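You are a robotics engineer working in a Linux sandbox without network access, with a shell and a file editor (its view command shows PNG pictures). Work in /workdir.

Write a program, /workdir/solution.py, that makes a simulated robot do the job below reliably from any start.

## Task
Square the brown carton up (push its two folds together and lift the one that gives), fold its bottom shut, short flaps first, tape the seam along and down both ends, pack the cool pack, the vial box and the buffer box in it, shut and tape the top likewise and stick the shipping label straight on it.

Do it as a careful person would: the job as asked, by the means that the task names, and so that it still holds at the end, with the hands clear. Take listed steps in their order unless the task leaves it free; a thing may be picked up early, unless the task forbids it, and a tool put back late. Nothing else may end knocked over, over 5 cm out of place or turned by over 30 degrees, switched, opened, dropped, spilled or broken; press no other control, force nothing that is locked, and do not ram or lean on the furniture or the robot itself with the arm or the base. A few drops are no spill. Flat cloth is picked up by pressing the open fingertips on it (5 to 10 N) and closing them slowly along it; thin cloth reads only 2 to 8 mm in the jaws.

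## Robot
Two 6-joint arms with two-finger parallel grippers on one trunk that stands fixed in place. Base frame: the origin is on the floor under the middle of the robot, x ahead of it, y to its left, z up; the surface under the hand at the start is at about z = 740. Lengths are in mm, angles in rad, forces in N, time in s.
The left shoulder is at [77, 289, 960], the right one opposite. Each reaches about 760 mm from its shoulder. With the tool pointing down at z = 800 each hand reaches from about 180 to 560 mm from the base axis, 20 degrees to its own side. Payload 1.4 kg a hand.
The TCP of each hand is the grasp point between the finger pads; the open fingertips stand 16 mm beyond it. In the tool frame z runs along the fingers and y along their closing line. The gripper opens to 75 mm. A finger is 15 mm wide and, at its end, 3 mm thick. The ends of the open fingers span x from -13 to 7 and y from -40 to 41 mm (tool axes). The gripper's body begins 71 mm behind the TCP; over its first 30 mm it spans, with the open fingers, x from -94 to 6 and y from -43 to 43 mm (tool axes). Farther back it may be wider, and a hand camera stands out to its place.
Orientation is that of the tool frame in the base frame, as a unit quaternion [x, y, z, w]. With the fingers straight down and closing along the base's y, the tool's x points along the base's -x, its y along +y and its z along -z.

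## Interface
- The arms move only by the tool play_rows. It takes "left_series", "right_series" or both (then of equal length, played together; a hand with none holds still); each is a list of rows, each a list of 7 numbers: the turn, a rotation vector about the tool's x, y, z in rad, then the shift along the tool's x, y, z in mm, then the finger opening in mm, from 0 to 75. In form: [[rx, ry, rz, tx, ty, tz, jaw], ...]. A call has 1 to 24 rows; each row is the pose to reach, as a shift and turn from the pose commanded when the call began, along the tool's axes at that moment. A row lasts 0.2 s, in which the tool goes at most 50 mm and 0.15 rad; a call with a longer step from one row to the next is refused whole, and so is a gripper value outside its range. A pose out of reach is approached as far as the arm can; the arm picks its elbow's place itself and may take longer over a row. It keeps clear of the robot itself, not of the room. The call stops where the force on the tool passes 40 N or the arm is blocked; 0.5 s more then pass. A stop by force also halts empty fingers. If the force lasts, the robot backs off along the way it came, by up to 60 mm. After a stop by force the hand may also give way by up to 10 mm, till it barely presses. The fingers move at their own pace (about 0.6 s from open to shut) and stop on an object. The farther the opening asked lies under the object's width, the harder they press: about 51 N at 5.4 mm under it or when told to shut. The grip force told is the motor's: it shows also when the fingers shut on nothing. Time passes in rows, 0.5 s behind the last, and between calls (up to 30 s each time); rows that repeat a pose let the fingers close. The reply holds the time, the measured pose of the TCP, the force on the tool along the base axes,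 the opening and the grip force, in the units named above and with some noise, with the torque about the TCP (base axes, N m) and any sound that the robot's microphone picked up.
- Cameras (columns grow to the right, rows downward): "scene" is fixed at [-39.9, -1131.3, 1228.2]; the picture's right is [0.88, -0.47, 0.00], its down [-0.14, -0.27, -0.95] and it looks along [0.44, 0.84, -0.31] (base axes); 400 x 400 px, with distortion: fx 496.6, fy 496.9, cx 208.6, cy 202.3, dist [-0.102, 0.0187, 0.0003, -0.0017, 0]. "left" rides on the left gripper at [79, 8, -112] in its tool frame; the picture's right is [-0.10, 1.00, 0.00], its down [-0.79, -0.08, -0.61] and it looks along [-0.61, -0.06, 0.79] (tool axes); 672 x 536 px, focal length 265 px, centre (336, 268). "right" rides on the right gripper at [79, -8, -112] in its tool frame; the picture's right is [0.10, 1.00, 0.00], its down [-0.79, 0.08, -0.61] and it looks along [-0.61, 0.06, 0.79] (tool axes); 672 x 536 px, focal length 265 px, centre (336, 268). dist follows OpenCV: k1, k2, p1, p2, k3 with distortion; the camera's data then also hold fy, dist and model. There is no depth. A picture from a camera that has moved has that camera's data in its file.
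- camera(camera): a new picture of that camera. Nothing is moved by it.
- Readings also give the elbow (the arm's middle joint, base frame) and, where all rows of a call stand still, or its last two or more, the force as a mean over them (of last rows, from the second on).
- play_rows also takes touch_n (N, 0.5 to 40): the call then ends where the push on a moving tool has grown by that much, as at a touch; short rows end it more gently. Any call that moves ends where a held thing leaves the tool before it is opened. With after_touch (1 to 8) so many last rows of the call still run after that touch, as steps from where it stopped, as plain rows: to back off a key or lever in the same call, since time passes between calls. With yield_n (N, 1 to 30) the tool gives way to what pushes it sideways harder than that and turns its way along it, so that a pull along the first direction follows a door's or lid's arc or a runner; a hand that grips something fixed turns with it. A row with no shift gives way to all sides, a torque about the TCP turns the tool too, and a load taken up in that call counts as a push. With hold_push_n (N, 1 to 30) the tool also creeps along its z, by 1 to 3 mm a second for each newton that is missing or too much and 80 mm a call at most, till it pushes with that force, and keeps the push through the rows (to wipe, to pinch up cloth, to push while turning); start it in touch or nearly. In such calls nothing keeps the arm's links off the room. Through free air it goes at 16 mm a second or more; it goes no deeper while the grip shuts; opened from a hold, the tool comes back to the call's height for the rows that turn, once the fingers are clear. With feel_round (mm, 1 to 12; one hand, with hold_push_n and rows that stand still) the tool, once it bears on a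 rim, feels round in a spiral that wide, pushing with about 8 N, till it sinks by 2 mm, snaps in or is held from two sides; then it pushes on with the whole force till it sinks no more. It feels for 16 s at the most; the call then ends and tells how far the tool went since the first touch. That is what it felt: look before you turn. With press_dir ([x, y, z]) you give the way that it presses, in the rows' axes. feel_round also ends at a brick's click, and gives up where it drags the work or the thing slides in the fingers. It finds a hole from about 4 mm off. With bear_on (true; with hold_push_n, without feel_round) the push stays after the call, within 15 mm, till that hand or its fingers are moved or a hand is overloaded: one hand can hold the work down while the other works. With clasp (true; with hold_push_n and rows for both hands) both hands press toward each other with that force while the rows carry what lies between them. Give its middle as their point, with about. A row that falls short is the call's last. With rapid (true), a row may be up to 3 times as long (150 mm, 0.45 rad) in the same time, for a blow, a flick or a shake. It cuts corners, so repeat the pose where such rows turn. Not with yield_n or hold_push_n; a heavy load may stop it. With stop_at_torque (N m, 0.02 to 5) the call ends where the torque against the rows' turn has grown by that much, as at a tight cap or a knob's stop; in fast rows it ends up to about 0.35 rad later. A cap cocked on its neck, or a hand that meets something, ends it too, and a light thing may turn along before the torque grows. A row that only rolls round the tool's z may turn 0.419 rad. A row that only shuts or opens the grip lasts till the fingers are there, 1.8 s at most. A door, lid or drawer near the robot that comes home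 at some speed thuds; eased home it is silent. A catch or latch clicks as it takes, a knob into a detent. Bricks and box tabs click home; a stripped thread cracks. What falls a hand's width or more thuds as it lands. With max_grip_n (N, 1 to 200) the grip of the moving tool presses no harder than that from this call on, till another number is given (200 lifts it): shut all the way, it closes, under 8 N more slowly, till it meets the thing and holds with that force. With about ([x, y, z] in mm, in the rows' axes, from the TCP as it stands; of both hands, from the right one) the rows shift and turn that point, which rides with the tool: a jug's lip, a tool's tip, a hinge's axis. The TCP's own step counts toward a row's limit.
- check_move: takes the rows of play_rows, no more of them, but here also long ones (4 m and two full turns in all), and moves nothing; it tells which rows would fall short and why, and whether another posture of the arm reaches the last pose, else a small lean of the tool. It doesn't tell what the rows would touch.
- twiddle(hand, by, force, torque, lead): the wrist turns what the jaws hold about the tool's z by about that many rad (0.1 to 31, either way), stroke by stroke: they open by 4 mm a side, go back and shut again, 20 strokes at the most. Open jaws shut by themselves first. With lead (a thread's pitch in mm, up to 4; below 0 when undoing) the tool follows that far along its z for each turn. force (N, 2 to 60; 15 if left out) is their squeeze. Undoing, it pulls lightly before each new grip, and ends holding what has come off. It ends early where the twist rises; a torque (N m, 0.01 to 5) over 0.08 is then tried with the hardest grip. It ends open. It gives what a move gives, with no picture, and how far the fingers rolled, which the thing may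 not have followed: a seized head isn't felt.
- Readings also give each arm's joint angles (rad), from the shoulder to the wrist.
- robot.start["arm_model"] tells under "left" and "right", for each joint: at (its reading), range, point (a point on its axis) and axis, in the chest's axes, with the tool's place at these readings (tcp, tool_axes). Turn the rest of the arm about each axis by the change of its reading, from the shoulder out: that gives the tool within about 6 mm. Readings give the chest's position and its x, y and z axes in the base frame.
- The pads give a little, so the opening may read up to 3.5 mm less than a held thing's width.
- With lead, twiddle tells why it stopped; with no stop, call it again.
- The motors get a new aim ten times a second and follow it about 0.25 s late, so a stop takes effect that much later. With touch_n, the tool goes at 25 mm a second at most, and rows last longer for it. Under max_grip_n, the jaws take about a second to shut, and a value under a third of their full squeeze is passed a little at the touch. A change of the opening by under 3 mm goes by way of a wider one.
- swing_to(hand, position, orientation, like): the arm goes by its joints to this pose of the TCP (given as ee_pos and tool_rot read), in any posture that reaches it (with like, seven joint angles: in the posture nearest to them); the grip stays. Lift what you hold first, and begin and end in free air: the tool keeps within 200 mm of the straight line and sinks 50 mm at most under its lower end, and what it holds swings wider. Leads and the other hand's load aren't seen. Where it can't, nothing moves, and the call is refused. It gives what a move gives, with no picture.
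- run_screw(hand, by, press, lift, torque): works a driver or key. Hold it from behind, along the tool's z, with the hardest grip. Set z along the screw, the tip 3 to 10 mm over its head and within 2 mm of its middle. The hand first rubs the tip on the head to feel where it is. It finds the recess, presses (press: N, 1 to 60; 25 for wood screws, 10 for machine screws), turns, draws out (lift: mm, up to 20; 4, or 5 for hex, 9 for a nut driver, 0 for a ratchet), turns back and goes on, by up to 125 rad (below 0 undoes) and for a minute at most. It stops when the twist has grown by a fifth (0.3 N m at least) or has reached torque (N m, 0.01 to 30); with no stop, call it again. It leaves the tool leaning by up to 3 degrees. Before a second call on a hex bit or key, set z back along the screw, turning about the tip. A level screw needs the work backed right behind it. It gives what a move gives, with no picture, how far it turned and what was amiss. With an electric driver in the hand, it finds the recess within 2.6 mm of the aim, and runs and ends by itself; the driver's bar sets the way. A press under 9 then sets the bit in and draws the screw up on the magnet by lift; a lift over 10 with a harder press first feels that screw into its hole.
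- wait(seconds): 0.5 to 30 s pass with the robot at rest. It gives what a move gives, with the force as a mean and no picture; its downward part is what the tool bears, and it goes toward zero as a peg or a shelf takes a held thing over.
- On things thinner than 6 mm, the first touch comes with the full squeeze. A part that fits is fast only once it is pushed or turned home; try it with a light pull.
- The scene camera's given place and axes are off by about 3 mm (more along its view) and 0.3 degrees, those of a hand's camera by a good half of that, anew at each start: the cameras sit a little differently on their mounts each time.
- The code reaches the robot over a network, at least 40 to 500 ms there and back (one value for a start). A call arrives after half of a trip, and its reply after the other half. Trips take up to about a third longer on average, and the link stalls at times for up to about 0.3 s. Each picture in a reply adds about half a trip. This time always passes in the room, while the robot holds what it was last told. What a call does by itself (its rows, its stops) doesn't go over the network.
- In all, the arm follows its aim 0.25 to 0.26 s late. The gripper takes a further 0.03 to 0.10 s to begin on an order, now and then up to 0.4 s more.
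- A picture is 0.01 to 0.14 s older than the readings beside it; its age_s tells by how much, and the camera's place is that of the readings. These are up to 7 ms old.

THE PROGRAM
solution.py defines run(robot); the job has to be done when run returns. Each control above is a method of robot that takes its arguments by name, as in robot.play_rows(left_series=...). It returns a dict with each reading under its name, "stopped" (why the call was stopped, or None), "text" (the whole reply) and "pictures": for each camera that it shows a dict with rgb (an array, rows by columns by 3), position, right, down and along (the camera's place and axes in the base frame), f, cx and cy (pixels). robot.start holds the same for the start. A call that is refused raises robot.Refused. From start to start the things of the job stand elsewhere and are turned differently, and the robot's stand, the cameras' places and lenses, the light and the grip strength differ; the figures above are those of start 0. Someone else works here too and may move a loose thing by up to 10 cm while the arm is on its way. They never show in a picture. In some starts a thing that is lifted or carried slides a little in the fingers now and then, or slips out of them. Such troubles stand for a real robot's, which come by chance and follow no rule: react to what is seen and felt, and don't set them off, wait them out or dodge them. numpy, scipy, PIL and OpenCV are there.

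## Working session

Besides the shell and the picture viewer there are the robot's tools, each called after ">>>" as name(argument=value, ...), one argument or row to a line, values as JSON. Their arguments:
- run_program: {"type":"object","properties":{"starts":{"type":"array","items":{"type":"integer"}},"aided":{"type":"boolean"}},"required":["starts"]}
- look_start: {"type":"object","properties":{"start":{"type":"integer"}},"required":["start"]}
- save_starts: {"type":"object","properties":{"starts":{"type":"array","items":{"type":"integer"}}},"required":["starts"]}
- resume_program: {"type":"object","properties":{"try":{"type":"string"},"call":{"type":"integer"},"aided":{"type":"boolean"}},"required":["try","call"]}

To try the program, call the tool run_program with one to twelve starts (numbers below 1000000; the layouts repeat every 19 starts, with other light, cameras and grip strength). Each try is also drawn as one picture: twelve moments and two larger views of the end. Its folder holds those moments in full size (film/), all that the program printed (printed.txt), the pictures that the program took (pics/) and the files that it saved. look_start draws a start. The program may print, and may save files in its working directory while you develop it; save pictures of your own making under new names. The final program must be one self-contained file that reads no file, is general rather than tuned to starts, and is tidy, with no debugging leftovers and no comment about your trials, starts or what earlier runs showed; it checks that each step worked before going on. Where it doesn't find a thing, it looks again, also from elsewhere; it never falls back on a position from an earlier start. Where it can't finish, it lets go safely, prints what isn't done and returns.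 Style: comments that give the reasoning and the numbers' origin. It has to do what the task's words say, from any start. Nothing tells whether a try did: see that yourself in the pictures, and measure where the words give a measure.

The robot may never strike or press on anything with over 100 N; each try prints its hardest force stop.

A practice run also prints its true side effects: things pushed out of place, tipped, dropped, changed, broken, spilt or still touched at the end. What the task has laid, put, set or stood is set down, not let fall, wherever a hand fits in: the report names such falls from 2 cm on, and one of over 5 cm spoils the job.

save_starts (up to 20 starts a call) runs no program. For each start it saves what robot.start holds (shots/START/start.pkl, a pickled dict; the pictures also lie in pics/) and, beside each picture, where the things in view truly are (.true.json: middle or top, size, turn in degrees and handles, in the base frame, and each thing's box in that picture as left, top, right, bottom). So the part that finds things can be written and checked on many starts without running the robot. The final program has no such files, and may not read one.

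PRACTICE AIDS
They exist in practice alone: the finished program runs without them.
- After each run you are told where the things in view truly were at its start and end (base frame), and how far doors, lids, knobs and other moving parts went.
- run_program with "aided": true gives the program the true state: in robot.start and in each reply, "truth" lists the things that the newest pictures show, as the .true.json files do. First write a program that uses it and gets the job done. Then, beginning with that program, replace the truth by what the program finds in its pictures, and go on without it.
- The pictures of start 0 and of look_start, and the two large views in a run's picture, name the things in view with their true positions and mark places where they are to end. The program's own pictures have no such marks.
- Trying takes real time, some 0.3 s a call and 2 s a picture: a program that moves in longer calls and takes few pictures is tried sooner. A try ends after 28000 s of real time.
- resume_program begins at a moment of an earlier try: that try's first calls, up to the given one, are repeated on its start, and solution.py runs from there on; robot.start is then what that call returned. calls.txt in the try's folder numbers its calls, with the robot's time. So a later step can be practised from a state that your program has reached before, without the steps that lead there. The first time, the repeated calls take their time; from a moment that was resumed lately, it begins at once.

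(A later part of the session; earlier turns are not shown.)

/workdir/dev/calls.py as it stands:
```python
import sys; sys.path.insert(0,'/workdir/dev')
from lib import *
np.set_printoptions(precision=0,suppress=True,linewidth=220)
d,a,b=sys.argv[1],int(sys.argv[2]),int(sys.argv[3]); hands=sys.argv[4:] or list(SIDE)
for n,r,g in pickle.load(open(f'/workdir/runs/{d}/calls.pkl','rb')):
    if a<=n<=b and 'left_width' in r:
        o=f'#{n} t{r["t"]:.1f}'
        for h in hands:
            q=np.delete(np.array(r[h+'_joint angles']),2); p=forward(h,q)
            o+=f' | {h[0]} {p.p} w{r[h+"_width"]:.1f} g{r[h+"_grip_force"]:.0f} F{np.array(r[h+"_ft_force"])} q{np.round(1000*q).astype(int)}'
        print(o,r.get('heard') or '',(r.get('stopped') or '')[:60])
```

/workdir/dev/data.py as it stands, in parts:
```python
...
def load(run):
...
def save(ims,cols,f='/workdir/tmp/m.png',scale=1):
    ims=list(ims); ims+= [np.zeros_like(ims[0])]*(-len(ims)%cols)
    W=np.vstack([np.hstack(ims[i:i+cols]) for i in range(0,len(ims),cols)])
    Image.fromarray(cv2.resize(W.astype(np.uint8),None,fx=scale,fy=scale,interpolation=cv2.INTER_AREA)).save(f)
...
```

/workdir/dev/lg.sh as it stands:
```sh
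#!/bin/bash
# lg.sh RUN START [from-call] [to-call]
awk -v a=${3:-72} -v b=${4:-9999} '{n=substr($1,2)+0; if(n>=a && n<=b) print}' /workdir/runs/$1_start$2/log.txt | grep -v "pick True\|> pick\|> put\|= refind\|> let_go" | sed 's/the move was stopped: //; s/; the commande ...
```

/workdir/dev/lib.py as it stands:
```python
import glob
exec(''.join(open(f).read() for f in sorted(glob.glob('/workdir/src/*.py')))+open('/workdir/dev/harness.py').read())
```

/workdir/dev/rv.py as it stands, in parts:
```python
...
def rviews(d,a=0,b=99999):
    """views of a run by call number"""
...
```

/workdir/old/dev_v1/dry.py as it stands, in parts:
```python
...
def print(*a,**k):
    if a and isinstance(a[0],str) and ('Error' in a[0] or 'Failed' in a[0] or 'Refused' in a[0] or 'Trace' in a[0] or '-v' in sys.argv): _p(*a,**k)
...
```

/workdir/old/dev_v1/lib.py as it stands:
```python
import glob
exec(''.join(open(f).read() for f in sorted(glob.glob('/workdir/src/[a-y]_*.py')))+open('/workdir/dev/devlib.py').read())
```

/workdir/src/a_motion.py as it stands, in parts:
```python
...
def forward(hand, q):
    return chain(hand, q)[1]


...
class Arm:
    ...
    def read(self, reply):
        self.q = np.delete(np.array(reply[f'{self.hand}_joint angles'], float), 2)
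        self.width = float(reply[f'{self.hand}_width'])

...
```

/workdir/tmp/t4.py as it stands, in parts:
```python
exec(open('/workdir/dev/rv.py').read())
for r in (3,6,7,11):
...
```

```bash
cd /workdir && python3 dev/calls.py 075_start13 397 416 | cut -c1-250; python3 dev/calls.py 075_start13 306 320 right| cut -c1-250;  python3 - <<'EOF'
import pickle
for n,r,g in pickle.load(open('/workdir/runs/075_start13/calls.pkl','rb')):
    if n in (413,): print({k:v for k,v in r.items() if 'reach' in k or k=='stopped'})
EOF
```

```text
#398 t804.7 | l [336.  52. 927.] w0.0 g40 F[-4.  0. 17.] q[ 340  469 1756  913  782  885] | r [ 349. -183. 1065.] w21.9 g56 F[-1. -3. -3.] q[ 761 -700 2777 -574 2361   98]  
#399 t805.7 | l [336.  52. 927.] w0.0 g41 F[-3.  1. 17.] q[ 340  469 1756  913  782  885] | r [ 348. -182. 1065.] w21.9 g56 F[ 2. -1. -1.] q[ 773 -698 2782 -588 2368   84]  
#400 t811.1 | l [335.  52. 925.] w0.0 g41 F[-3.  0. 25.] q[ 340  478 1752  923  784  878] | r [ 346. -153. 1084.] w21.9 g56 F[ 2.  1. -1.] q[ 902 -585 2545 -304 2513   52] rip, rip, rip, snap 
#401 t813.8 | l [335.  52. 925.] w0.0 g41 F[-4.  2. 24.] q[ 340  478 1752  923  784  878] | r [ 345. -109. 1070.] w21.9 g56 F[-2. -9. -6.] q[1037 -358 2443 -344 2677    2]  
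#402 t815.5 | l [340.  49. 958.] w0.0 g41 F[-4.  0. -2.] q[ 335  440 1684 1005  754  887] | r [ 347.  -95. 1082.] w21.9 g56 F[-1. -5. -6.] q[1045 -356 2431 -400 2646   56]  
#403 t817.0 | l [320. 136. 993.] w0.0 g41 F[ 4. -2. -2.] q[ 108  337 1696 1346  780  559] | r [ 347.  -95. 1082.] w21.9 g56 F[-1. -4. -5.] q[1045 -356 2431 -400 2646   56]  
#404 t820.0 | l [320. 136. 993.] w0.0 g41 F[ 1. -1. -1.] q[ 108  337 1696 1347  780  559] | r [ 347.  -16. 1085.] w21.9 g56 F[-0. -6. -5.] q[1168  -80 2227 -494 2749   66]  
#405 t821.5 | l [320. 136. 993.] w0.0 g41 F[ 2. -0. -2.] q[ 108  335 1696 1347  780  559] | r [ 349.  -16. 1164.] w21.9 g56 F[ 1. -0. -6.] q[1164 -150 2061 -426 2759   99]  
#406 t825.6 | l [320. 137. 993.] w0.0 g42 F[ 2. -0. -1.] q[ 106  335 1696 1347  780  559] | r [ 371. -355. 1114.] w21.9 g56 F[-4.  0. -9.] q[-150 -744 2360  161 1721  394]  
#407 t829.5 | l [320. 137. 993.] w0.0 g40 F[ 0. -1. -2.] q[ 106  335 1696 1347  780  559] | r [ 441. -528.  880.] w21.9 g56 F[-6.  5. -5.] q[-623  667 1326 1044 1600 1236]  
#408 t830.6 | l [320. 137. 994.] w0.0 g41 F[ 2. -0. -1.] q[ 106  335 1695 1347  780  559] | r [ 438. -529.  844.] w21.9 g56 F[-2.  2. -2.] q[-632  707 1408  934 1592 1244]  
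#409 t831.9 | l [320. 137. 994.] w0.0 g41 F[ 1. -0. -1.] q[ 106  335 1695 1347  780  559] | r [ 438. -530.  800.] w21.9 g56 F[-3.  2. -1.] q[-634  775 1477  798 1592 1244]  
#410 t833.0 | l [320. 137. 994.] w0.0 g41 F[ 1. -0. -0.] q[ 106  335 1695 1347  780  559] | r [ 434. -528.  792.] w21.9 g56 F[ 0.  1. -3.] q[-637  794 1478  805 1585 1246]  
#411 t834.6 | l [320. 137. 994.] w0.0 g41 F[ 2. -0. -2.] q[ 106  335 1695 1347  780  559] | r [ 434. -528.  769.] w21.9 g56 F[ 0.  0. -0.] q[-637  834 1503  735 1585 1248]  
#412 t835.7 | l [320. 137. 994.] w0.0 g42 F[ 1. -0. -1.] q[ 106  335 1695 1347  780  559] | r [ 434. -529.  768.] w21.9 g56 F[-1.  0.  5.] q[-637  836 1504  730 1587 1248]  
#413 t837.6 | l [320. 137. 994.] w0.0 g41 F[ 2. -0. -1.] q[ 106  335 1695 1347  780  559] | r [ 435. -528.  769.] w59.8 g0 F[1. 1. 0.] q[-635  834 1504  731 1588 1248]  
#414 t838.5 | l [320. 137. 994.] w0.0 g41 F[-1. -0. -0.] q[ 106  335 1695 1346  780  559] | r [ 435. -528.  769.] w59.8 g0 F[-0. -1. -1.] q[-635  834 1504  731 1588 1248]  
#415 t839.3 | l [320. 136. 994.] w0.0 g41 F[-0. -0. -0.] q[ 108  335 1695 1346  780  559] | r [ 435. -528.  769.] w59.8 g0 F[-0.  0.  0.] q[-635  834 1504  731 1588 1248]  
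#416 t840.6 | l [320. 136. 994.] w0.0 g41 F[-0.  0. -1.] q[ 108  335 1695 1346  780  559] | r [ 434. -527.  802.] w59.8 g0 F[-1.  0. -1.] q[-635  773 1468  833 1587 1248]  
#307 t642.3 | r [ 372. -194. 1068.] w21.9 g56 F[ 1. -2. -0.] q[ 646 -630 2733 -588 2262   96]  
#308 t643.4 | r [ 371. -193. 1065.] w21.9 g56 F[ 1. -2. -1.] q[ 654 -625 2749 -616 2269   87]  
#309 t648.7 | r [ 372. -157. 1123.] w21.9 g56 F[-1. -1.  4.] q[ 785 -562 2478 -396 2400   98] rip, rip 
#310 t651.4 | r [ 373.  -96. 1122.] w21.9 g56 F[ 1. -3.  1.] q[ 953 -344 2367 -511 2571  103] rip, rip 
#311 t653.0 | r [ 373.  -96. 1122.] w21.9 g55 F[-1. -3.  2.] q[ 953 -344 2367 -511 2569  103]  
#312 t654.6 | r [ 373.  -95. 1122.] w21.9 g56 F[-1. -4.  0.] q[ 955 -344 2367 -511 2569  103]  
#313 t657.7 | r [ 374.  -23. 1120.] w21.9 g56 F[-1. -4. -1.] q[1084  -86 2168 -569 2700  113] rip, rip 
#314 t659.2 | r [ 375.  -25. 1162.] w21.9 g56 F[-1.  0. -9.] q[1079 -124 2040 -412 2695  112]  
#315 t663.5 | r [ 389. -362. 1110.] w21.9 g56 F[-3.  1. -9.] q[-161 -656 2332  120 1724  396] snap 
#316 t667.4 | r [ 437. -526.  878.] w21.9 g56 F[-7.  6. -4.] q[-630  663 1342 1045 1583 1244]  
#317 t668.4 | r [ 438. -527.  847.] w21.9 g56 F[ 3. -1. -4.] q[-632  702 1405  948 1580 1255]  
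#318 t669.7 | r [ 437. -527.  801.] w21.9 g56 F[ 2. -0. -2.] q[-634  768 1485  801 1580 1253]  
#319 t670.8 | r [ 433. -523.  790.] w21.9 g56 F[-4.  4. -3.] q[-634  794 1485  808 1576 1260]  
#320 t671.8 | r [ 435. -526.  794.] w21.9 g56 F[ 0.  2. -5.] q[-637  792 1473  815 1573 1260]  
{'stopped': None, 'right hand out of reach, approached as far as the arm can': "row 1 (row 1: the arm can't take that pose from this posture; short by 0.0 mm and 0.052 rad)"}
```

```bash
cd /workdir && cat > tmp/t5.py <<'EOF'
import sys; sys.path.insert(0,'/workdir/dev')
from lib import *
np.set_printoptions(precision=0,suppress=True,linewidth=220)
d,a,b,h=sys.argv[1],int(sys.argv[2]),int(sys.argv[3]),sys.argv[4]
for n,r,g in pickle.load(open(f'/workdir/runs/{d}/calls.pkl','rb')):
    if a<=n<=b and 'left_width' in r:
        q=np.delete(np.array(r[h+'_joint angles']),2); p=forward(h,q); G=forward(h,g[h][0])
        print(n,'t%.1f'%r['t'],p.p,'goal',G.p,'dq',1000*(q-g[h][0]),'push',1000*g[h][1],'F',np.array(r[h+'_ft_force']),r.get('heard') or '',[(k[:30],v) for k,v in r.items() if k not in ('t','stopped','heard','call') and not k.startswith(('left_','right_','chest'))])
EOF
python3 tmp/t5.py 075_start13 394 414 right;  python3 tmp/t5.py 075_start13 307 311 right
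```

```text
394 t795.7 [ 439. -530.  795.] goal [ 434. -528.  769.] dq [  1. -51. -22.  50.  -1.   7.] push [0. 0. 0. 0. 0. 0.] F [ 1.  0. -7.]  [('right joints allow a turn abou', [0.698, -3.491])]
395 t797.0 [ 439. -530.  841.] goal [ 434. -526.  794.] dq [  1. -71. -75. 123.   4.   9.] push [0. 0. 0. 0. 0. 0.] F [ 1. -2. -7.]  [('right joints allow a turn abou', [0.698, -3.491])]
396 t802.3 [ 342. -310. 1166.] goal [ 434. -526.  840.] dq [  587. -1705.  1068.  -966.   -12. -1163.] push [0. 0. 0. 0. 0. 0.] F [ 1. -1. -1.]  [('right joints allow a turn abou', [1.745, -1.92])]
398 t804.7 [ 349. -183. 1065.] goal [ 346. -306. 1159.] dq [ 799.  273.  293. -552.  801.   26.] push [0. 0. 0. 0. 0. 0.] F [-1. -3. -3.]  [('right joints allow a turn abou', [1.92, -2.094])]
399 t805.7 [ 348. -182. 1065.] goal [ 348. -183. 1065.] dq [ 1.  3. -2. -1. -1. -1.] push [0. 0. 0. 0. 0. 0.] F [ 2. -1. -1.]  [('right joints allow a turn abou', [1.92, -2.094])]
400 t811.1 [ 346. -153. 1084.] goal [ 348. -183. 1065.] dq [ 130.  116. -239.  283.  144.  -33.] push [0. 0. 0. 0. 0. 0.] F [ 2.  1. -1.] rip, rip, rip, snap [('left joints allow a turn about', [3.142, -1.047]), ('right joints allow a turn abou', [1.92, -2.094])]
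401 t813.8 [ 345. -109. 1070.] goal [ 349. -148. 1127.] dq [143. 258. -53.  38. 185. -86.] push [  0.  35.  48. 108.   4. -44.] F [-2. -9. -6.]  [('right joints allow a turn abou', [1.92, -2.094])]
402 t815.5 [ 347.  -95. 1082.] goal [ 349.  -89. 1126.] dq [  1.  33.  52.  89.   4. -37.] push [  4.  39.  43.  90.  -8. -27.] F [-1. -5. -6.]  [('left joints allow a turn about', [3.142, -1.047])]
403 t817.0 [ 347.  -95. 1082.] goal [ 349.  -89. 1126.] dq [  1.  33.  52.  89.   4. -37.] push [  4.  39.  43.  90.  -8. -27.] F [-1. -4. -5.]  [('left joints allow a turn about', [2.793, -1.571])]
404 t820.0 [ 347.  -16. 1085.] goal [ 349.  -89. 1126.] dq [ 124.  309. -152.   -5.  107.  -27.] push [  4.  39.  43.  90.  -8. -27.] F [-0. -6. -5.]  [('right joints allow a turn abou', [1.92, -2.094])]
405 t821.5 [ 349.  -16. 1164.] goal [ 350.  -14. 1126.] dq [   2.  -40. -107.  124.   -1.   -0.] push [  4.  44.  41.  83.  -7. -28.] F [ 1. -0. -6.]  [('right joints allow a turn abou', [1.92, -2.094])]
406 t825.6 [ 371. -355. 1114.] goal [ 351.  -14. 1159.] dq [-1310.  -609.   306.   573. -1038.   295.] push [0. 0. 0. 0. 0. 0.] F [-4.  0. -9.]  [('right joints allow a turn abou', [1.571, -2.443])]
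407 t829.5 [ 441. -528.  880.] goal [ 371. -358. 1111.] dq [ -462.  1400. -1024.   861.  -119.   831.] push [0. 0. 0. 0. 0. 0.] F [-6.  5. -5.]  [('right joints allow a turn abou', [0.698, -3.491])]
408 t830.6 [ 438. -529.  844.] goal [ 434. -527.  878.] dq [   4.   27.   93. -147.    7.   -5.] push [0. 0. 0. 0. 0. 0.] F [-2.  2. -2.]  [('right joints allow a turn abou', [0.698, -3.491])]
409 t831.9 [ 438. -530.  800.] goal [ 434. -527.  838.] dq [   3.   54.   68. -147.    7.   -4.] push [0. 0. 0. 0. 0. 0.] F [-3.  2. -1.]  [('right joints allow a turn abou', [0.698, -3.491])]
410 t833.0 [ 434. -528.  792.] goal [ 434. -527.  793.] dq [ 0.  5. -3. -0.  0. -2.] push [0. 0. 0. 0. 0. 0.] F [ 0.  1. -3.]  [('right joints allow a turn abou', [0.698, -3.491])]
411 t834.6 [ 434. -528.  769.] goal [ 434. -527.  793.] dq [  0.  45.  22. -70.   0.   0.] push [0. 0. 0. 0. 0. 0.] F [ 0.  0. -0.]  [('right joints allow a turn abou', [0.698, -3.491])]
412 t835.7 [ 434. -529.  768.] goal [ 433. -527.  767.] dq [ 0. -2. -3. -0.  2.  0.] push [0. 0. 0. 0. 0. 0.] F [-1.  0.  5.]  [('right joints allow a turn abou', [0.698, -3.491])]
413 t837.6 [ 435. -528.  769.] goal [ 433. -527.  767.] dq [ 2. -4. -3.  1.  3.  0.] push [0. 0. 0. 0. 0. 0.] F [1. 1. 0.]  [('right hand out of reach, appro', "row 1 (row 1: the arm can't take that pose from this posture; short by 0.0 mm and 0.052 rad)"), ('right joints allow a turn abou', [0.698, -3.491])]
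414 t838.5 [ 435. -528.  769.] goal [ 433. -527.  767.] dq [ 2. -4. -3.  1.  3.  0.] push [0. 0. 0. 0. 0. 0.] F [-0. -1. -1.]  []
307 t642.3 [ 372. -194. 1068.] goal [ 367. -315. 1159.] dq [ 723.  237.  276. -499.  724.   27.] push [0. 0. 0. 0. 0. 0.] F [ 1. -2. -0.]  [('right joints allow a turn abou', [1.92, -2.094])]
308 t643.4 [ 371. -193. 1065.] goal [ 371. -192. 1066.] dq [-4. -2.  2.  1. -4. -3.] push [0. 0. 0. 0. 0. 0.] F [ 1. -2. -1.]  [('right joints allow a turn abou', [1.92, -2.094])]
309 t648.7 [ 372. -157. 1123.] goal [ 371. -192. 1066.] dq [ 127.   61. -269.  221.  127.    8.] push [0. 0. 0. 0. 0. 0.] F [-1. -1.  4.] rip, rip [('left joints allow a turn about', [3.142, -1.047]), ('right joints allow a turn abou', [1.92, -2.094])]
310 t651.4 [ 373.  -96. 1122.] goal [ 372. -157. 1128.] dq [ 168.  220.  -97. -124.  170.    8.] push [  0.  37.  49. 112.   3. -43.] F [ 1. -3.  1.] rip, rip [('right joints allow a turn abou', [1.92, -2.094])]
311 t653.0 [ 373.  -96. 1122.] goal [ 374.  -98. 1127.] dq [  6.  12.  19. -38.   6.  -1.] push [  4.  40.  44.  95.  -9. -26.] F [-1. -3.  2.]  [('left joints allow a turn about', [3.142, -1.047])]
```

```bash
cd /workdir && cat > tmp/t6.py <<'EOF'
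exec(open('/workdir/dev/rv.py').read())
ims=[]
for spec in sys.argv[1:]:
    d,n=spec.split(':'); n=int(n)
    V=rviews(d,n-2,n)
    for v in list(V.values())[-2:]:
        ims.append(cv2.resize(v.rgb[0:270,190:480][::-1,::-1],None,fx=1.2,fy=1.2)); cv2.putText(ims[-1],f'{d[4:]} {v.n} {v.arm.hand}',(3,14),0,.5,(255,255,0),1)
save([np.clip(i*1.35,0,255) for i in ims],4)
EOF
python3 tmp/t6.py 075_start10:634 075_start10:703 075_start10:380 075_start10:510 075_start7:351 075_start7:422
```

```text
(no output)
```

View /workdir/tmp/m.png

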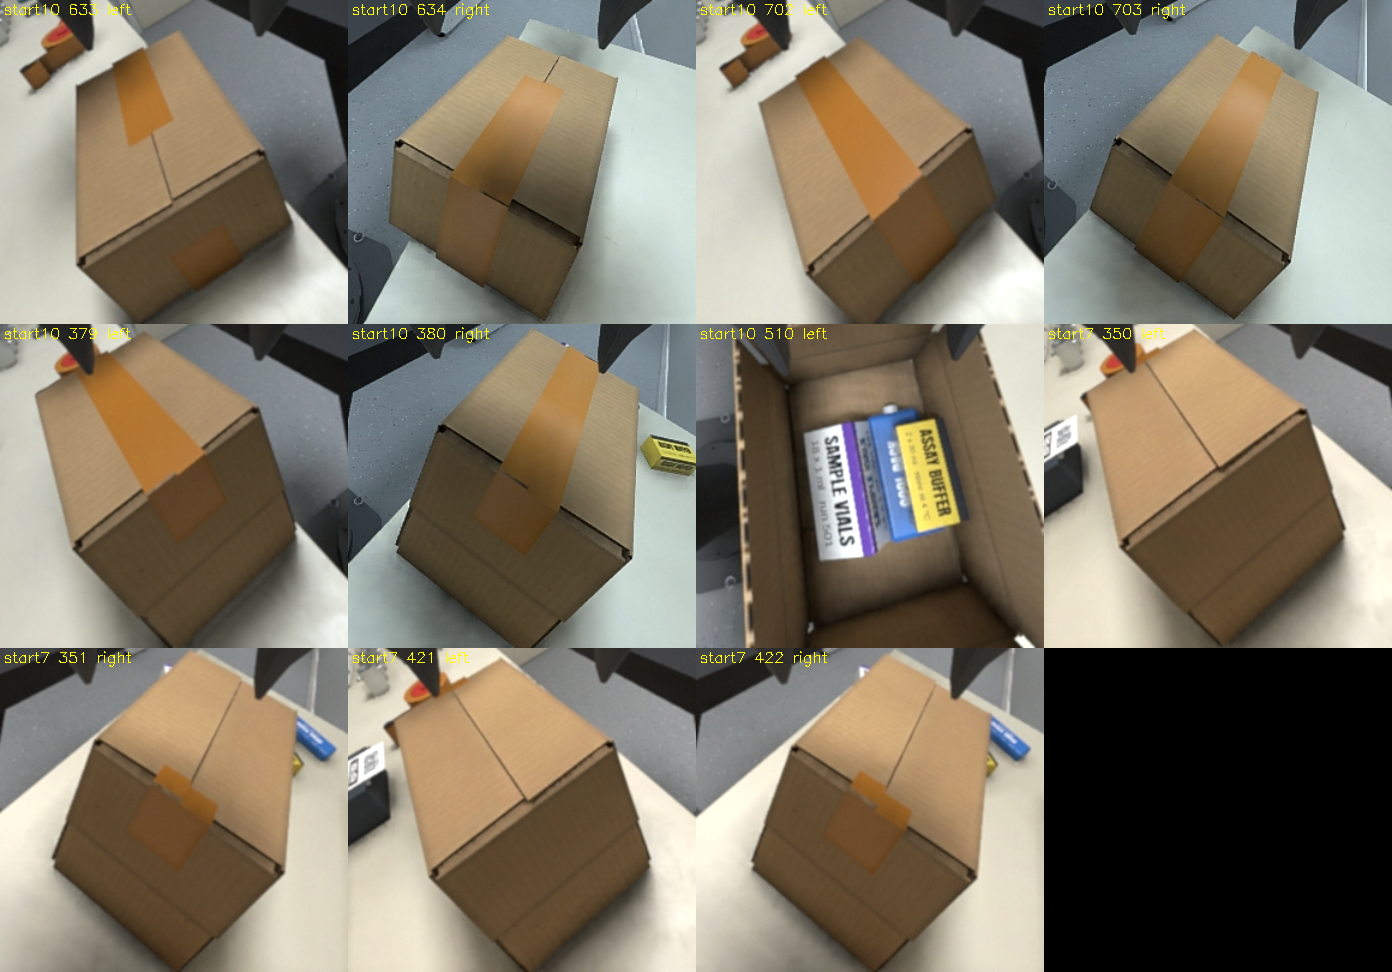

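```bash
cd /workdir && python3 - <<'EOF'
import pickle,glob
for f in sorted(glob.glob('/workdir/runs/075*/calls.pkl')):
    for n,r,g in pickle.load(open(f,'rb')):
        for k,v in r.items():
            if 'out of reach' in k: print(f.split('/')[3],n,k[:10],v[:200])
EOF
grep -n "^41[23] " runs/075_start13/calls.txt; f(){ echo == $1; W=170 dev/lg.sh 075 $1 $2 $3 | grep -v "confirm\|heard rip, rip$\|heard rip, rip, rip$\|heard snap\|gauge" | sed 's/= measure (from [0-9]*)/=m/; s/ walls [0-9.]*//; s/ t[0-9]* / /'; }; f 16 330 700; f 15 70 220
```

```text
075_start13 413 right hand row 1 (row 1: the arm can't take that pose from this posture; short by 0.0 mm and 0.052 rad)
075_start3 1249 left hand  row 7 (row 7: the arm would meet the other arm; short by 13.0 mm and 0.017 rad)
075_start3 1270 left hand  row 1 (row 1: the arm would meet the other arm; short by 8.0 mm and 0.017 rad)
075_start3 1293 left hand  row 1 (row 1: the arm would meet the other arm; short by 11.0 mm and 0.017 rad)
075_start7 390 right hand row 1 (row 1: the arm can't take that pose from this posture; short by 0.0 mm and 0.07 rad)
075_start7 474 right hand row 1 (row 1: the arm can't take that pose from this posture; short by 0.0 mm and 0.07 rad)
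075_start9 1640 left hand  row 8 (row 8: the arm would meet the other arm; short by 25.0 mm and 0.0 rad)
075_start9 1664 left hand  row 1 (row 1: the arm would meet the other arm; short by 5.0 mm and 0.0 rad)
075_start9 1687 left hand  row 1 (row 1: the arm would meet the other arm; short by 6.0 mm and 0.0 rad)
412:412 835.7 s play_rows
413:413 837.6 s play_rows
== 16
#335 =m stilts [382.2 2.2] 4.2° s0.97 sk -0.2 fl [90. 90. 91. 89.] | err [0.7 3.2 0.5] -0.2° b 94,94,90,90 t 0,0,0,0
#335 = taped_halves (from 335) [ True True]
#335 STEP turn_over
#338 =m stilts [381.7 1.8] 4.1° s0.94 sk -0.0 fl [89. 90. 92. 89.] | err [0.2 2.8 0.5] -0.2° b 94,94,90,90 t 0,0,0,0
#338 > clasp 
#354 =m lying shut [398.1 9.4] 0.1° s0.96 sk 0.2 fl [-1. -1. 2. -2.] | err [ 1.1 2.9 -0.6] -0.4° b 93,93,90,90 t 0,0,0,-1
#354 > clasp 
#370 =m upright [374.3 18.4] -0.0° s0.88 sk -0.2 fl [ 2. 2. 1. -2.] | err [0.8 3.4 0.1] -0.3° b 92,92,90,90 t 1,0,0,-1
#370 STEP pack_items
#373 =m upright [373.9 18. ] 0.0° s0.88 sk 0.0 fl [ 1. 1. 1. -2.] | err [ 0.4 3. -0.1] -0.2° b 92,92,90,90 t 1,0,0,-1
#386 > lay_in left
#399 = seen_inside cool pack (from 396) True
#403 =m upright [374.1 18. ] 0.0° s0.91 sk 0.3 fl [ 1. 1. 1. -2.] | err [ 0.6 3. -0.2] -0.2° b 90,90,90,90 t 1,0,0,-1
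#415 > lay_in left
#427 = seen_inside vial box (from 424) True
#431 =m upright [374.2 18. ] 0.1° s0.89 sk 0.5 fl [ 1. 2. 1. -2.] | err [ 0.7 3. -0.3] -0.2° b 90,90,90,90 t 1,0,0,-1
#431 > haul buffer box
#443 = haul True
#456 > lay_in left
#469 = seen_inside buffer box (from 466) True
#469 STEP seal_top
#473 =m upright [373.4 17.9] 0.0° s0.88 sk 0.5 fl [ 0. 2. 1. -2.] | err [ 0.9 2.9 -0.4] -0.2° b 90,90,90,90 t 1,0,0,-1
#473 > fold_short_flaps 103
#488 =m upright [373.8 17.8] -0.0° s0.97 sk 0.2 fl [61. 61. 1. -1.] | err [ 0.3 2.8 -0.5] -0.3° b 89,89,90,90 t 55,55,0,-1
#488 > fold_long_flaps True
#525 =m upright [375.4 18.7] -2.7° s0.95 sk 0.7 fl [90. 90. 84. 75.] | err [ 2.9 5.7 -0.5] -0.4° b 89,89,90,90 t 90,90,89,90
#525 > tape_half 
#560 =m upright [373.2 16.3] -2.7° s0.96 sk -0.1 fl [90. 90. 91. 90.] | err [ 0.7 3.3 -0.5] -0.4° b 89,89,90,90 t 90,90,90,90
#560 = taped_halves (from 560) [False True]
#560 > steer [373. 20. 740.] 2.1422042921135658 [78.5 38. 0. ] [1. 0. 0.]
#572 =m upright [367.6 19.2] -44.8° s0.97 sk -0.8 fl [85. 84. 91. 91.] | err [1.1 2.7 0. ] -0.2° b 89,89,90,90 t 89,89,90,90
#572 = taped_halves (from 572) [False False]
#572 > steer [373. 20. 740.] 0.7820884597505575 [-25. 113.5 0. ] [0. 1. 0.]
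#584 =m upright [363.4 21. ] 2.7° s0.90 sk 0.9 fl [76. 88. 91. 92.] | err [0.9 1.5 0.1] -0.1° b 89,89,90,90 t 89,89,90,90
#584 > hold_down 
#589 > tape_half 
#609 heard rip, rip, snap
#631 =m upright [370.2 153.4] -1.6° s0.93 sk 0.7 fl [84. 84. 86. 85.] | err [2.7 7.4 0.1] -0.3° b 89,89,90,90 t 90,90,90,89
#631 = taped_halves (from 631) [False True]
#631 > steer [373. 20. 740.] 2.1218675433069882 [78.5 38. 0. ] [1. 0. 0.]
#645 =m upright [363.3 20.2] -45.0° s0.98 sk -0.9 fl [85. 84. 88. 88.] | err [1.3 3.7 0. ] -0.1° b 89,89,90,90 t 89,89,90,89
#645 = taped_halves (from 645) [False True]
#645 > steer [373. 20. 740.] 2.8789276253756637 [78.5 38. 0. ] [1. 0. 0.]
#646 FAILED the right arm finds no free way to [228. 92. 898.] route:628 < travel:658 < steer:1812 < seal:2071 < seal_top:2602
#650 =m upright [363.7 20. ] -45.0° s0.97 sk -0.8 fl [85. 84. 89. 89.] | err [ 1.7 3.5 -0.1] -0.2° b 89,89,90,90 t 89,89,90,89
#650 = taped_halves (from 650) [False True]
#650 > steer [373. 20. 740.] 2.880412327122632 [78.5 38. 0. ] [1. 0. 0.]
#651 FAILED the right arm finds no free way to [228. 92. 897.] route:628 < travel:658 < steer:1812 < seal:2071 < seal_top:2602
#655 =m upright [363.6 19.9] -45.1° s0.98 sk -0.7 fl [84. 84. 89. 89.] | err [ 1.6 3.4 -0.2] -0.2° b 89,89,90,90 t 89,89,90,89
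#655 = taped_halves (from 655) [False True]
#655 > steer [373. 20. 740.] 2.8808558738702743 [78.5 38. 0. ] [1. 0. 0.]
#656 FAILED the right arm finds no free way to [228. 92. 897.] route:628 < travel:658 < steer:1812 < seal:2071 < seal_top:2602
#657 STEP return_gun
#685 end real 2205 cpu 162 rss 303
== 15
#70 places [388. 0. 740.] [378. -85. 740.]@0
#70 carton [ 371.5 -135.8] 20.7° s0.99 | err [-0.5 0.2] -0.3°
#70 tape gun [ 404.2 -589.7] 13.1° s0.94 | err [-2.8 1.3] 0.1°
#70 label [ 566.8 -421.4] 2.2° s0.99 | err [-1.2 -0.4] 0.2°
#70 cool pack [391.4 205.8] 54.8° s0.75 | err [4.4 4.8] -0.2°
#70 vial box [321.1 57.3] 156.4° s0.66 | err [0.1 0.3] -0.6°
#70 buffer box [509.5 124.2] 127.0° s0.78 | err [1.5 0.2] 0.0°
#70 STEP square_up
#100 = pick False
#102 > search buffer box [509.6 124.4 739.5] 3
#108 = search [451.6 66.9] 123.2° s0.87 | err [1.6 0.9] 0.2°
#108 = pick False
#124 > drag [378. -85. 740.]@0
#155 FAILED there is no room to put the items aside clear_one:2493 < make_room:2511 < square_up:2552
#156 > review 
#169 FAILED there is no room to put the items aside clear_one:2493 < make_room:2511 < square_up:2552
#170 > review 
#183 FAILED there is no room to put the items aside clear_one:2493 < make_room:2511 < square_up:2552
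#184 STEP return_gun
#212 end real 699 cpu 73 rss 297
```

```bash
cd /workdir && f(){ echo == $1; W=150 dev/lg.sh 075 $1 $2 $3 | grep "FAILED\|STEP\|taped\|> tape\|snap.*rip\|rip.*snap\|thud\|> fold_l\|label\|> peel\|> stick\|STOP" | sed 's/= measure (from [0-9]*)/=m/; s/ walls [0-9.]*//; s/ t[0-9]* / /; s/(from [0-9]*)//' | tr '\n' ';'; echo; }; f 3 150 1400; f 9 150 1800; f 12 70 900; python3 tmp/t6.py 075_start16:631 075_start16:645 075_start16:469 075_start16:427
```

```text
== 3
#165 STEP seal_bottom;#198 > fold_long_flaps False;#220 FAILED a long flap has slipped from under the hand fold_long_flaps:1944 < seal:2081 < seal_bottom:2585;#230 > fold_long_flaps False;#252 > tape_half ;#290 = taped_halves  [False True];#303 = taped_halves  [ True False];#322 > tape_half ;#359 > fold_long_flaps False;#382 > tape_half ;#415 > fold_long_flaps False;#438 > tape_half ;#486 > fold_long_flaps False;#508 > tape_half ;#528 heard rip, rip, rip, snap;#557 FAILED a hand does not get to its place settle:460 < steer:1815 < align:2052 < seal:2073 < seal_bottom:2585;#590 = taped_halves  [ True True];#590 STEP turn_over;#625 STEP pack_items;#729 STEP seal_top;#748 > fold_long_flaps True;#785 FAILED a long flap has slipped from under the hand fold_long_flaps:1944 < seal:2081 < seal_top:2602;#792 > fold_long_flaps False;#814 FAILED a long flap has slipped from under the hand fold_long_flaps:1944 < seal:2081 < seal_top:2602;#821 > fold_long_flaps False;#840 > tape_half ;#894 > fold_long_flaps False;#916 > tape_half ;#954 = taped_halves  [False True];#966 = taped_halves  [False False];#984 > tape_half ;#1003 heard rip, rip, snap;#1026 = taped_halves  [False False];#1046 > tape_half ;#1066 heard rip, rip, rip, snap;#1088 = taped_halves  [False False];#1107 > tape_half ;#1125 heard rip, rip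, snap;#1147 = taped_halves  [False False];#1164 > tape_half ;#1200 = taped_halves  [ True True];#1200 STEP label_carton;#1204 > peel ;#1221 > stick ;#1241 = stuck_label  [336. 26. 845.]@92;#1251 FAILED left hand out of reach, approached as far as the arm can play:429 < press:466 < smooth:2291 < label_carton:2615;#1265 = stuck_label  [335. 25. 846.]@92;#1272 FAILED left hand out of reach, approached as far as the arm can play:429 < press:466 < smooth:2291 < label_carton:2615;#1285 = stuck_label  [335. 26. 845.]@92;#1295 FAILED left hand out of reach, approached as far as the arm can play:429 < press:466 < smooth:2291 < label_carton:2615;#1302 STEP return_gun;
== 9
#220 STEP seal_bottom;#253 > fold_long_flaps False;#276 FAILED a long flap has slipped from under the hand fold_long_flaps:1944 < seal:2081 < seal_bottom:2585;#286 > fold_long_flaps False;#308 > tape_half ;#345 > fold_long_flaps False;#367 > tape_half ;#417 > fold_long_flaps False;#439 > tape_half ;#478 > fold_long_flaps False;#501 > tape_half ;#552 > fold_long_flaps False;#574 > tape_half ;#611 > fold_long_flaps False;#634 > tape_half ;#681 > fold_long_flaps False;#703 > tape_half ;#740 > fold_long_flaps False;#762 > tape_half ;#809 > fold_long_flaps False;#831 > tape_half ;#863 FAILED the tape does not hold seal:2083 < seal_bottom:2585;#870 > fold_long_flaps False;#892 > tape_half ;#940 > fold_long_flaps False;#960 > tape_half ;#998 = taped_halves  [False True];#1013 = taped_halves  [False False];#1031 > tape_half ;#1068 = taped_halves  [ True True];#1068 STEP turn_over;#1125 STEP pack_items;#1215 STEP seal_top;#1234 > fold_long_flaps True;#1271 > tape_half ;#1308 = taped_halves  [False True];#1321 = taped_halves  [False False];#1340 > tape_half ;#1361 heard rip, rip, snap;#1384 = taped_halves  [False True];#1397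 = taped_halves  [False False];#1415 > tape_half ;#1454 = taped_halves  [False True];#1467 = taped_halves  [False False];#1484 > tape_half ;#1503 heard rip, rip, rip, snap;#1525 = taped_halves  [False True];#1535 FAILED the tape does not hold seal:2083 < seal_top:2602;#1539 = taped_halves  [False False];#1557 > tape_half ;#1596 = taped_halves  [ True True];#1596 STEP label_carton;#1600 > peel ;#1613 > stick ;#1633 = stuck_label  [316. 25. 846.]@92;#1642 FAILED left hand out of reach, approached as far as the arm can play:429 < press:466 < smooth:2291 < label_carton:2615;#1655 = stuck_label  [316. 25. 846.]@92;#1666 FAILED left hand out of reach, approached as far as the arm can play:429 < press:466 < smooth:2291 < label_carton:2615;#1679 = stuck_label  [316. 25. 846.]@92;#1689 FAILED left hand out of reach, approached as far as the arm can play:429 < press:466 < smooth:2291 < label_carton:2615;#1696 STEP return_gun;
== 12
#70 label [ 631.3 -397.8] -11.1° s0.98 | err [-3.7 -2.8] -0.1°;#70 STEP square_up;#80 FAILED a hand does not get to its place settle:460 < pick:1518 < park:2434 < <genexpr>:2490 < clear_one:2490 < make_room:2506 < square_up:255;#233 STEP seal_bottom;#267 > fold_long_flaps False;#289 > tape_half ;#306 heard rip, rip, rip, snap;#328 = taped_halves  [False False];#347 > tape_half ;#384 = taped_halves  [False True];#398 = taped_halves  [False False];#416 > tape_half ;#434 heard rip, rip, rip, snap;#456 = taped_halves  [False False];#477 > tape_half ;#514 = taped_halves  [ True True];#514 STEP turn_over;#547 STEP pack_items;#641 STEP seal_top;#659 > fold_long_flaps True;#696 FAILED a long flap has slipped from under the hand fold_long_flaps:1944 < seal:2081 < seal_top:2602;#704 > fold_long_flaps False;#726 > tape_half ;#744 heard rip, snap, rip, rip;#763 = taped_halves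  [False True];#776 = taped_halves  [False False];#792 > tape_half ;#812 heard rip, rip, rip, snap;#834 = taped_halves  [False True];#846 = taped_halves  [False True];#847 FAILED the right arm finds no free way to [229. 94. 897.] route:628 < travel:658 < steer:1812 < seal:2071 < seal_top:2602;#853 = taped_halves  [False True];#854 FAILED the right arm finds no free way to [229. 94. 897.] route:628 < travel:658 < steer:1812 < seal:2071 < seal_top:2602;#856 STEP return_gun;
```

View /workdir/tmp/m.png

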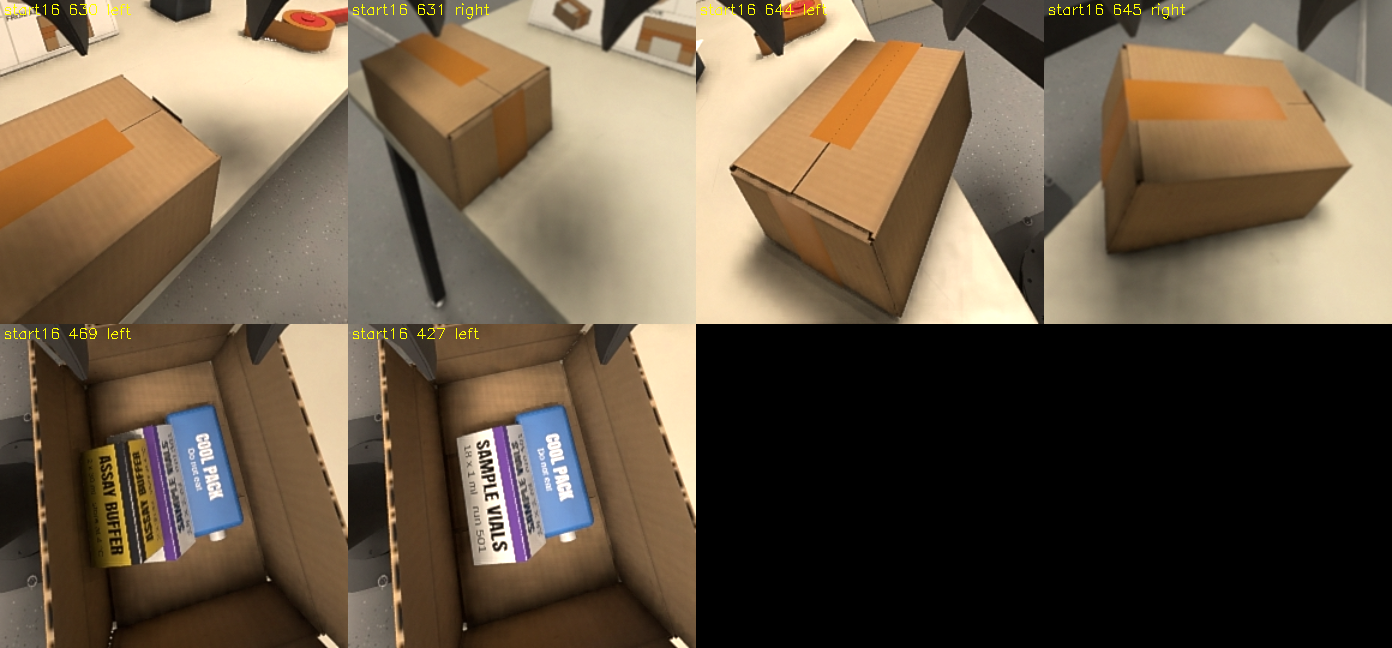

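```bash
cd /workdir && python3 dev/calls.py 075_start10 492 510 left | cut -c1-75; python3 dev/calls.py 075_start16 460 466 left | cut -c1-75; python3 tmp/t5.py 075_start12 72 80 left | cut -c1-150;  python3 tmp/t5.py 075_start3 548 557 left | cut -c1-150; python3 tmp/t5.py 075_start3 550 556 right | cut -c1-150; grep "^#54[0-9]\|^#55[0-7]" runs/075_start3/log.txt | cut -c1-150
```

```text
#492 t1122.2 | l [528. 306. 771.] w65.8 g0 F[-5. -0.  0.] q[ -54 1222  752 
#493 t1123.5 | l [529. 306. 771.] w65.8 g0 F[-6. -0.  1.] q[ -54 1229  735 
#494 t1126.6 | l [528. 307. 771.] w45.5 g22 F[-7. -0.  0.] q[ -54 1237  723
#495 t1128.3 | l [530. 308. 798.] w45.5 g21 F[ 6. -1. -3.] q[ -56 1196  693
#496 t1129.8 | l [531. 308. 840.] w45.5 g22 F[ 4. -0. -2.] q[ -56 1049  801
#497 t1135.1 | l [ 474.  148. 1016.] w45.5 g22 F[ 5. -2.  2.] q[ 375  665  
#498 t1139.7 | l [376.  23. 971.] w45.5 g22 F[ 0. -0.  1.] q[ 805  557 1141
#500 t1142.4 | l [371.  22. 887.] w45.5 g22 F[-1. -0.  0.] q[ 801  812 1065
#501 t1143.6 | l [374.  21. 893.] w45.5 g22 F[-1.  0. -3.] q[ 799  812 1042
#502 t1145.1 | l [373.  20. 893.] w45.5 g22 F[ 8. -9. -0.] q[ 801  801 1056
#503 t1146.5 | l [371.  23. 884.] w45.5 g22 F[-4.  4. -3.] q[ 799  822 1061
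#504 t1149.3 | l [362.  21. 841.] w45.5 g22 F[ 2. -2.  8.] q[ 792  895 1108
#505 t1151.0 | l [355.  26. 818.] w56.7 g55 F[-3.  3.  1.] q[ 792  937 1136
#506 t1153.3 | l [372.  22. 879.] w56.7 g55 F[-3.  3. -3.] q[ 799  829 1068
#507 t1155.1 | l [376.  22. 961.] w56.7 g54 F[-2.  2. -4.] q[ 805  654 1028
#508 t1158.9 | l [347.  63. 971.] w75.0 g0 F[ 4. -3.  2.] q[ 571  452 1311 
#509 t1162.6 | l [377.  92. 977.] w75.0 g0 F[ 1. -1. -1.] q[ 353  274 1599 
#460 t939.2 | l [377.  16. 890.] w45.7 g21 F[-2.  1. -0.] q[ 808  827 1025 
#461 t940.2 | l [377.  12. 890.] w45.7 g22 F[ 1. -1. -3.] q[ 812  826 1026 
#462 t941.3 | l [378.  13. 893.] w45.7 g22 F[ 1. -0. -2.] q[ 812  819 1026 
#463 t944.0 | l [367.  11. 844.] w45.7 g22 F[-2.  2.  6.] q[ 805  901 1079 
#464 t945.4 | l [366.  12. 829.] w51.7 g0 F[-1. -2.  2.] q[ 805  925 1098 1
#465 t947.5 | l [379.  16. 890.] w51.6 g0 F[-1.  1. -2.] q[ 806  826 1025 1
#466 t948.9 | l [382.  16. 973.] w51.6 g0 F[-3.  4. -4.] q[ 810  656  976 1
73 t174.3 [417. 133. 816.] goal [417. 136. 865.] dq [   7.   67.   90. -154.    2.    5.] push [0. 0. 0. 0. 0. 0.] F [0. 0. 2.]  [('left joints allow 
74 t175.6 [414. 138. 811.] goal [417. 136. 815.] dq [ -3.  -0.  19. -13.  -4.  -2.] push [0. 0. 0. 0. 0. 0.] F [ 4. -2. -1.]  [('left joints allow a t
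75 t176.8 [418. 136. 818.] goal [417. 136. 815.] dq [-2. -3. -6.  4.  2. -2.] push [0. 0. 0. 0. 0. 0.] F [-3.  1. -2.]  [('left joints allow a turn ab
76 t178.0 [419. 134. 817.] goal [417. 136. 815.] dq [ 0. -2. -4. -4. -4.  1.] push [0. 0. 0. 0. 0. 0.] F [0. 0. 1.]  [('left joints allow a turn about
77 t179.8 [417. 135. 778.] goal [417. 136. 815.] dq [  -2.   65.   45. -112.  -10.   -2.] push [0. 0. 0. 0. 0. 0.] F [-1.  2.  8.]  [('left joints all
78 t181.1 [417. 135. 778.] goal [416. 135. 765.] dq [ -3. -25. -10.  31. -10.  -2.] push [0. 0. 0. 0. 0. 0.] F [-2.  3. 12.]  [('left joints allow a t
79 t182.3 [417. 135. 777.] goal [416. 135. 765.] dq [ -4. -25.  -8.  29. -13.  -4.] push [0. 0. 0. 0. 0. 0.] F [-0.  3. 16.]  [('left joints allow a t
80 t183.4 [417. 135. 779.] goal [416. 135. 765.] dq [ -6. -28. -10.  35. -20.  -6.] push [0. 0. 0. 0. 0. 0.] F [-0.  1.  1.]  []
550 t1111.5 [320. 323. 973.] goal [ 273.  115. 1051.] dq [-961.  334.  -10.  192. -344. -391.] push [0. 0. 0. 0. 0. 0.] F [ 1. -1.  2.]  [('left joint
553 t1114.4 [318. 312. 910.] goal [322. 322. 971.] dq [  44.  131.  116. -134.   29.   51.] push [0. 0. 0. 0. 0. 0.] F [0. 0. 2.]  [('left joints allo
554 t1115.5 [317. 312. 910.] goal [319. 312. 910.] dq [-3. -6.  7.  1. -1. -3.] push [0. 0. 0. 0. 0. 0.] F [1. 0. 2.]  [('right joints allow a turn ab
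555 t1116.5 [317. 312. 910.] goal [319. 312. 910.] dq [-3. -6.  7.  1. -1. -3.] push [0. 0. 0. 0. 0. 0.] F [-0.  1.  2.]  [('right joints allow a turn
556 t1117.4 [317. 312. 910.] goal [319. 312. 910.] dq [-4. -6.  7.  1. -1. -4.] push [0. 0. 0. 0. 0. 0.] F [-0.  0.  0.]  []
557 t1118.3 [317. 312. 910.] goal [317. 312. 910.] dq [ 0. -0. -0.  0.  0. -1.] push [0. 0. 0. 0. 0. 0.] F [-0.  1. -0.]  []
550 t1111.5 [407.  26. 968.] goal [ 277. -106. 1040.] dq [ -99.  883. -788.   97. -287.  553.] push [0. 0. 0. 0. 0. 0.] F [ 0.  0. -1.]  [('left joint
553 t1114.4 [406.  36. 926.] goal [407.  27. 970.] dq [ 17.  72.  48. -70.   8.  15.] push [0. 0. 0. 0. 0. 0.] F [-6. -7.  3.]  [('left joints allow a
554 t1115.5 [408.  41. 924.] goal [404.  38. 911.] dq [ -6. -15. -16.  -1. -22.   7.] push [0. 0. 0. 0. 0. 0.] F [ 2. -1. 10.]  [('right joints allow 
555 t1116.5 [408.  41. 924.] goal [404.  38. 911.] dq [ -7. -15. -13.  -3. -24.   5.] push [0. 0. 0. 0. 0. 0.] F [ 5. -2. 16.]  [('right joints allow 
556 t1117.4 [408.  41. 924.] goal [404.  38. 911.] dq [ -7. -15. -13.  -4. -25.   5.] push [0. 0. 0. 0. 0. 0.] F [ 5. -1. 15.]  []
#549 t1084  = measure (from 542) stilts [375.6 173.1] 6.2° s0.59 sk 10.7 fl [79. 77. 75. 70.] | err [-3.4 19.1  0.7] 0.5° walls 88.7 b 90,90,90,89 t 0
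#549 t1084  > steer  [388.   0. 740.] -0.1074206375157547 [-25.  113.5   0. ] [0. 1. 0.]
#552 t1112    confirm carton s0.89 [  3.7 -21.5] -0.2° s0.75 [  4.7 -22. ] -0.0° s0.90 [  3.5 -20.8] -0.3° ||  err [-3.4 19.1  0.7] 0.5°
#557 t1118  FAILED a hand does not get to its place settle:460 < steer:1815 < align:2052 < seal:2073 < seal_bottom:2585
#557 t1118  > let_go 
```

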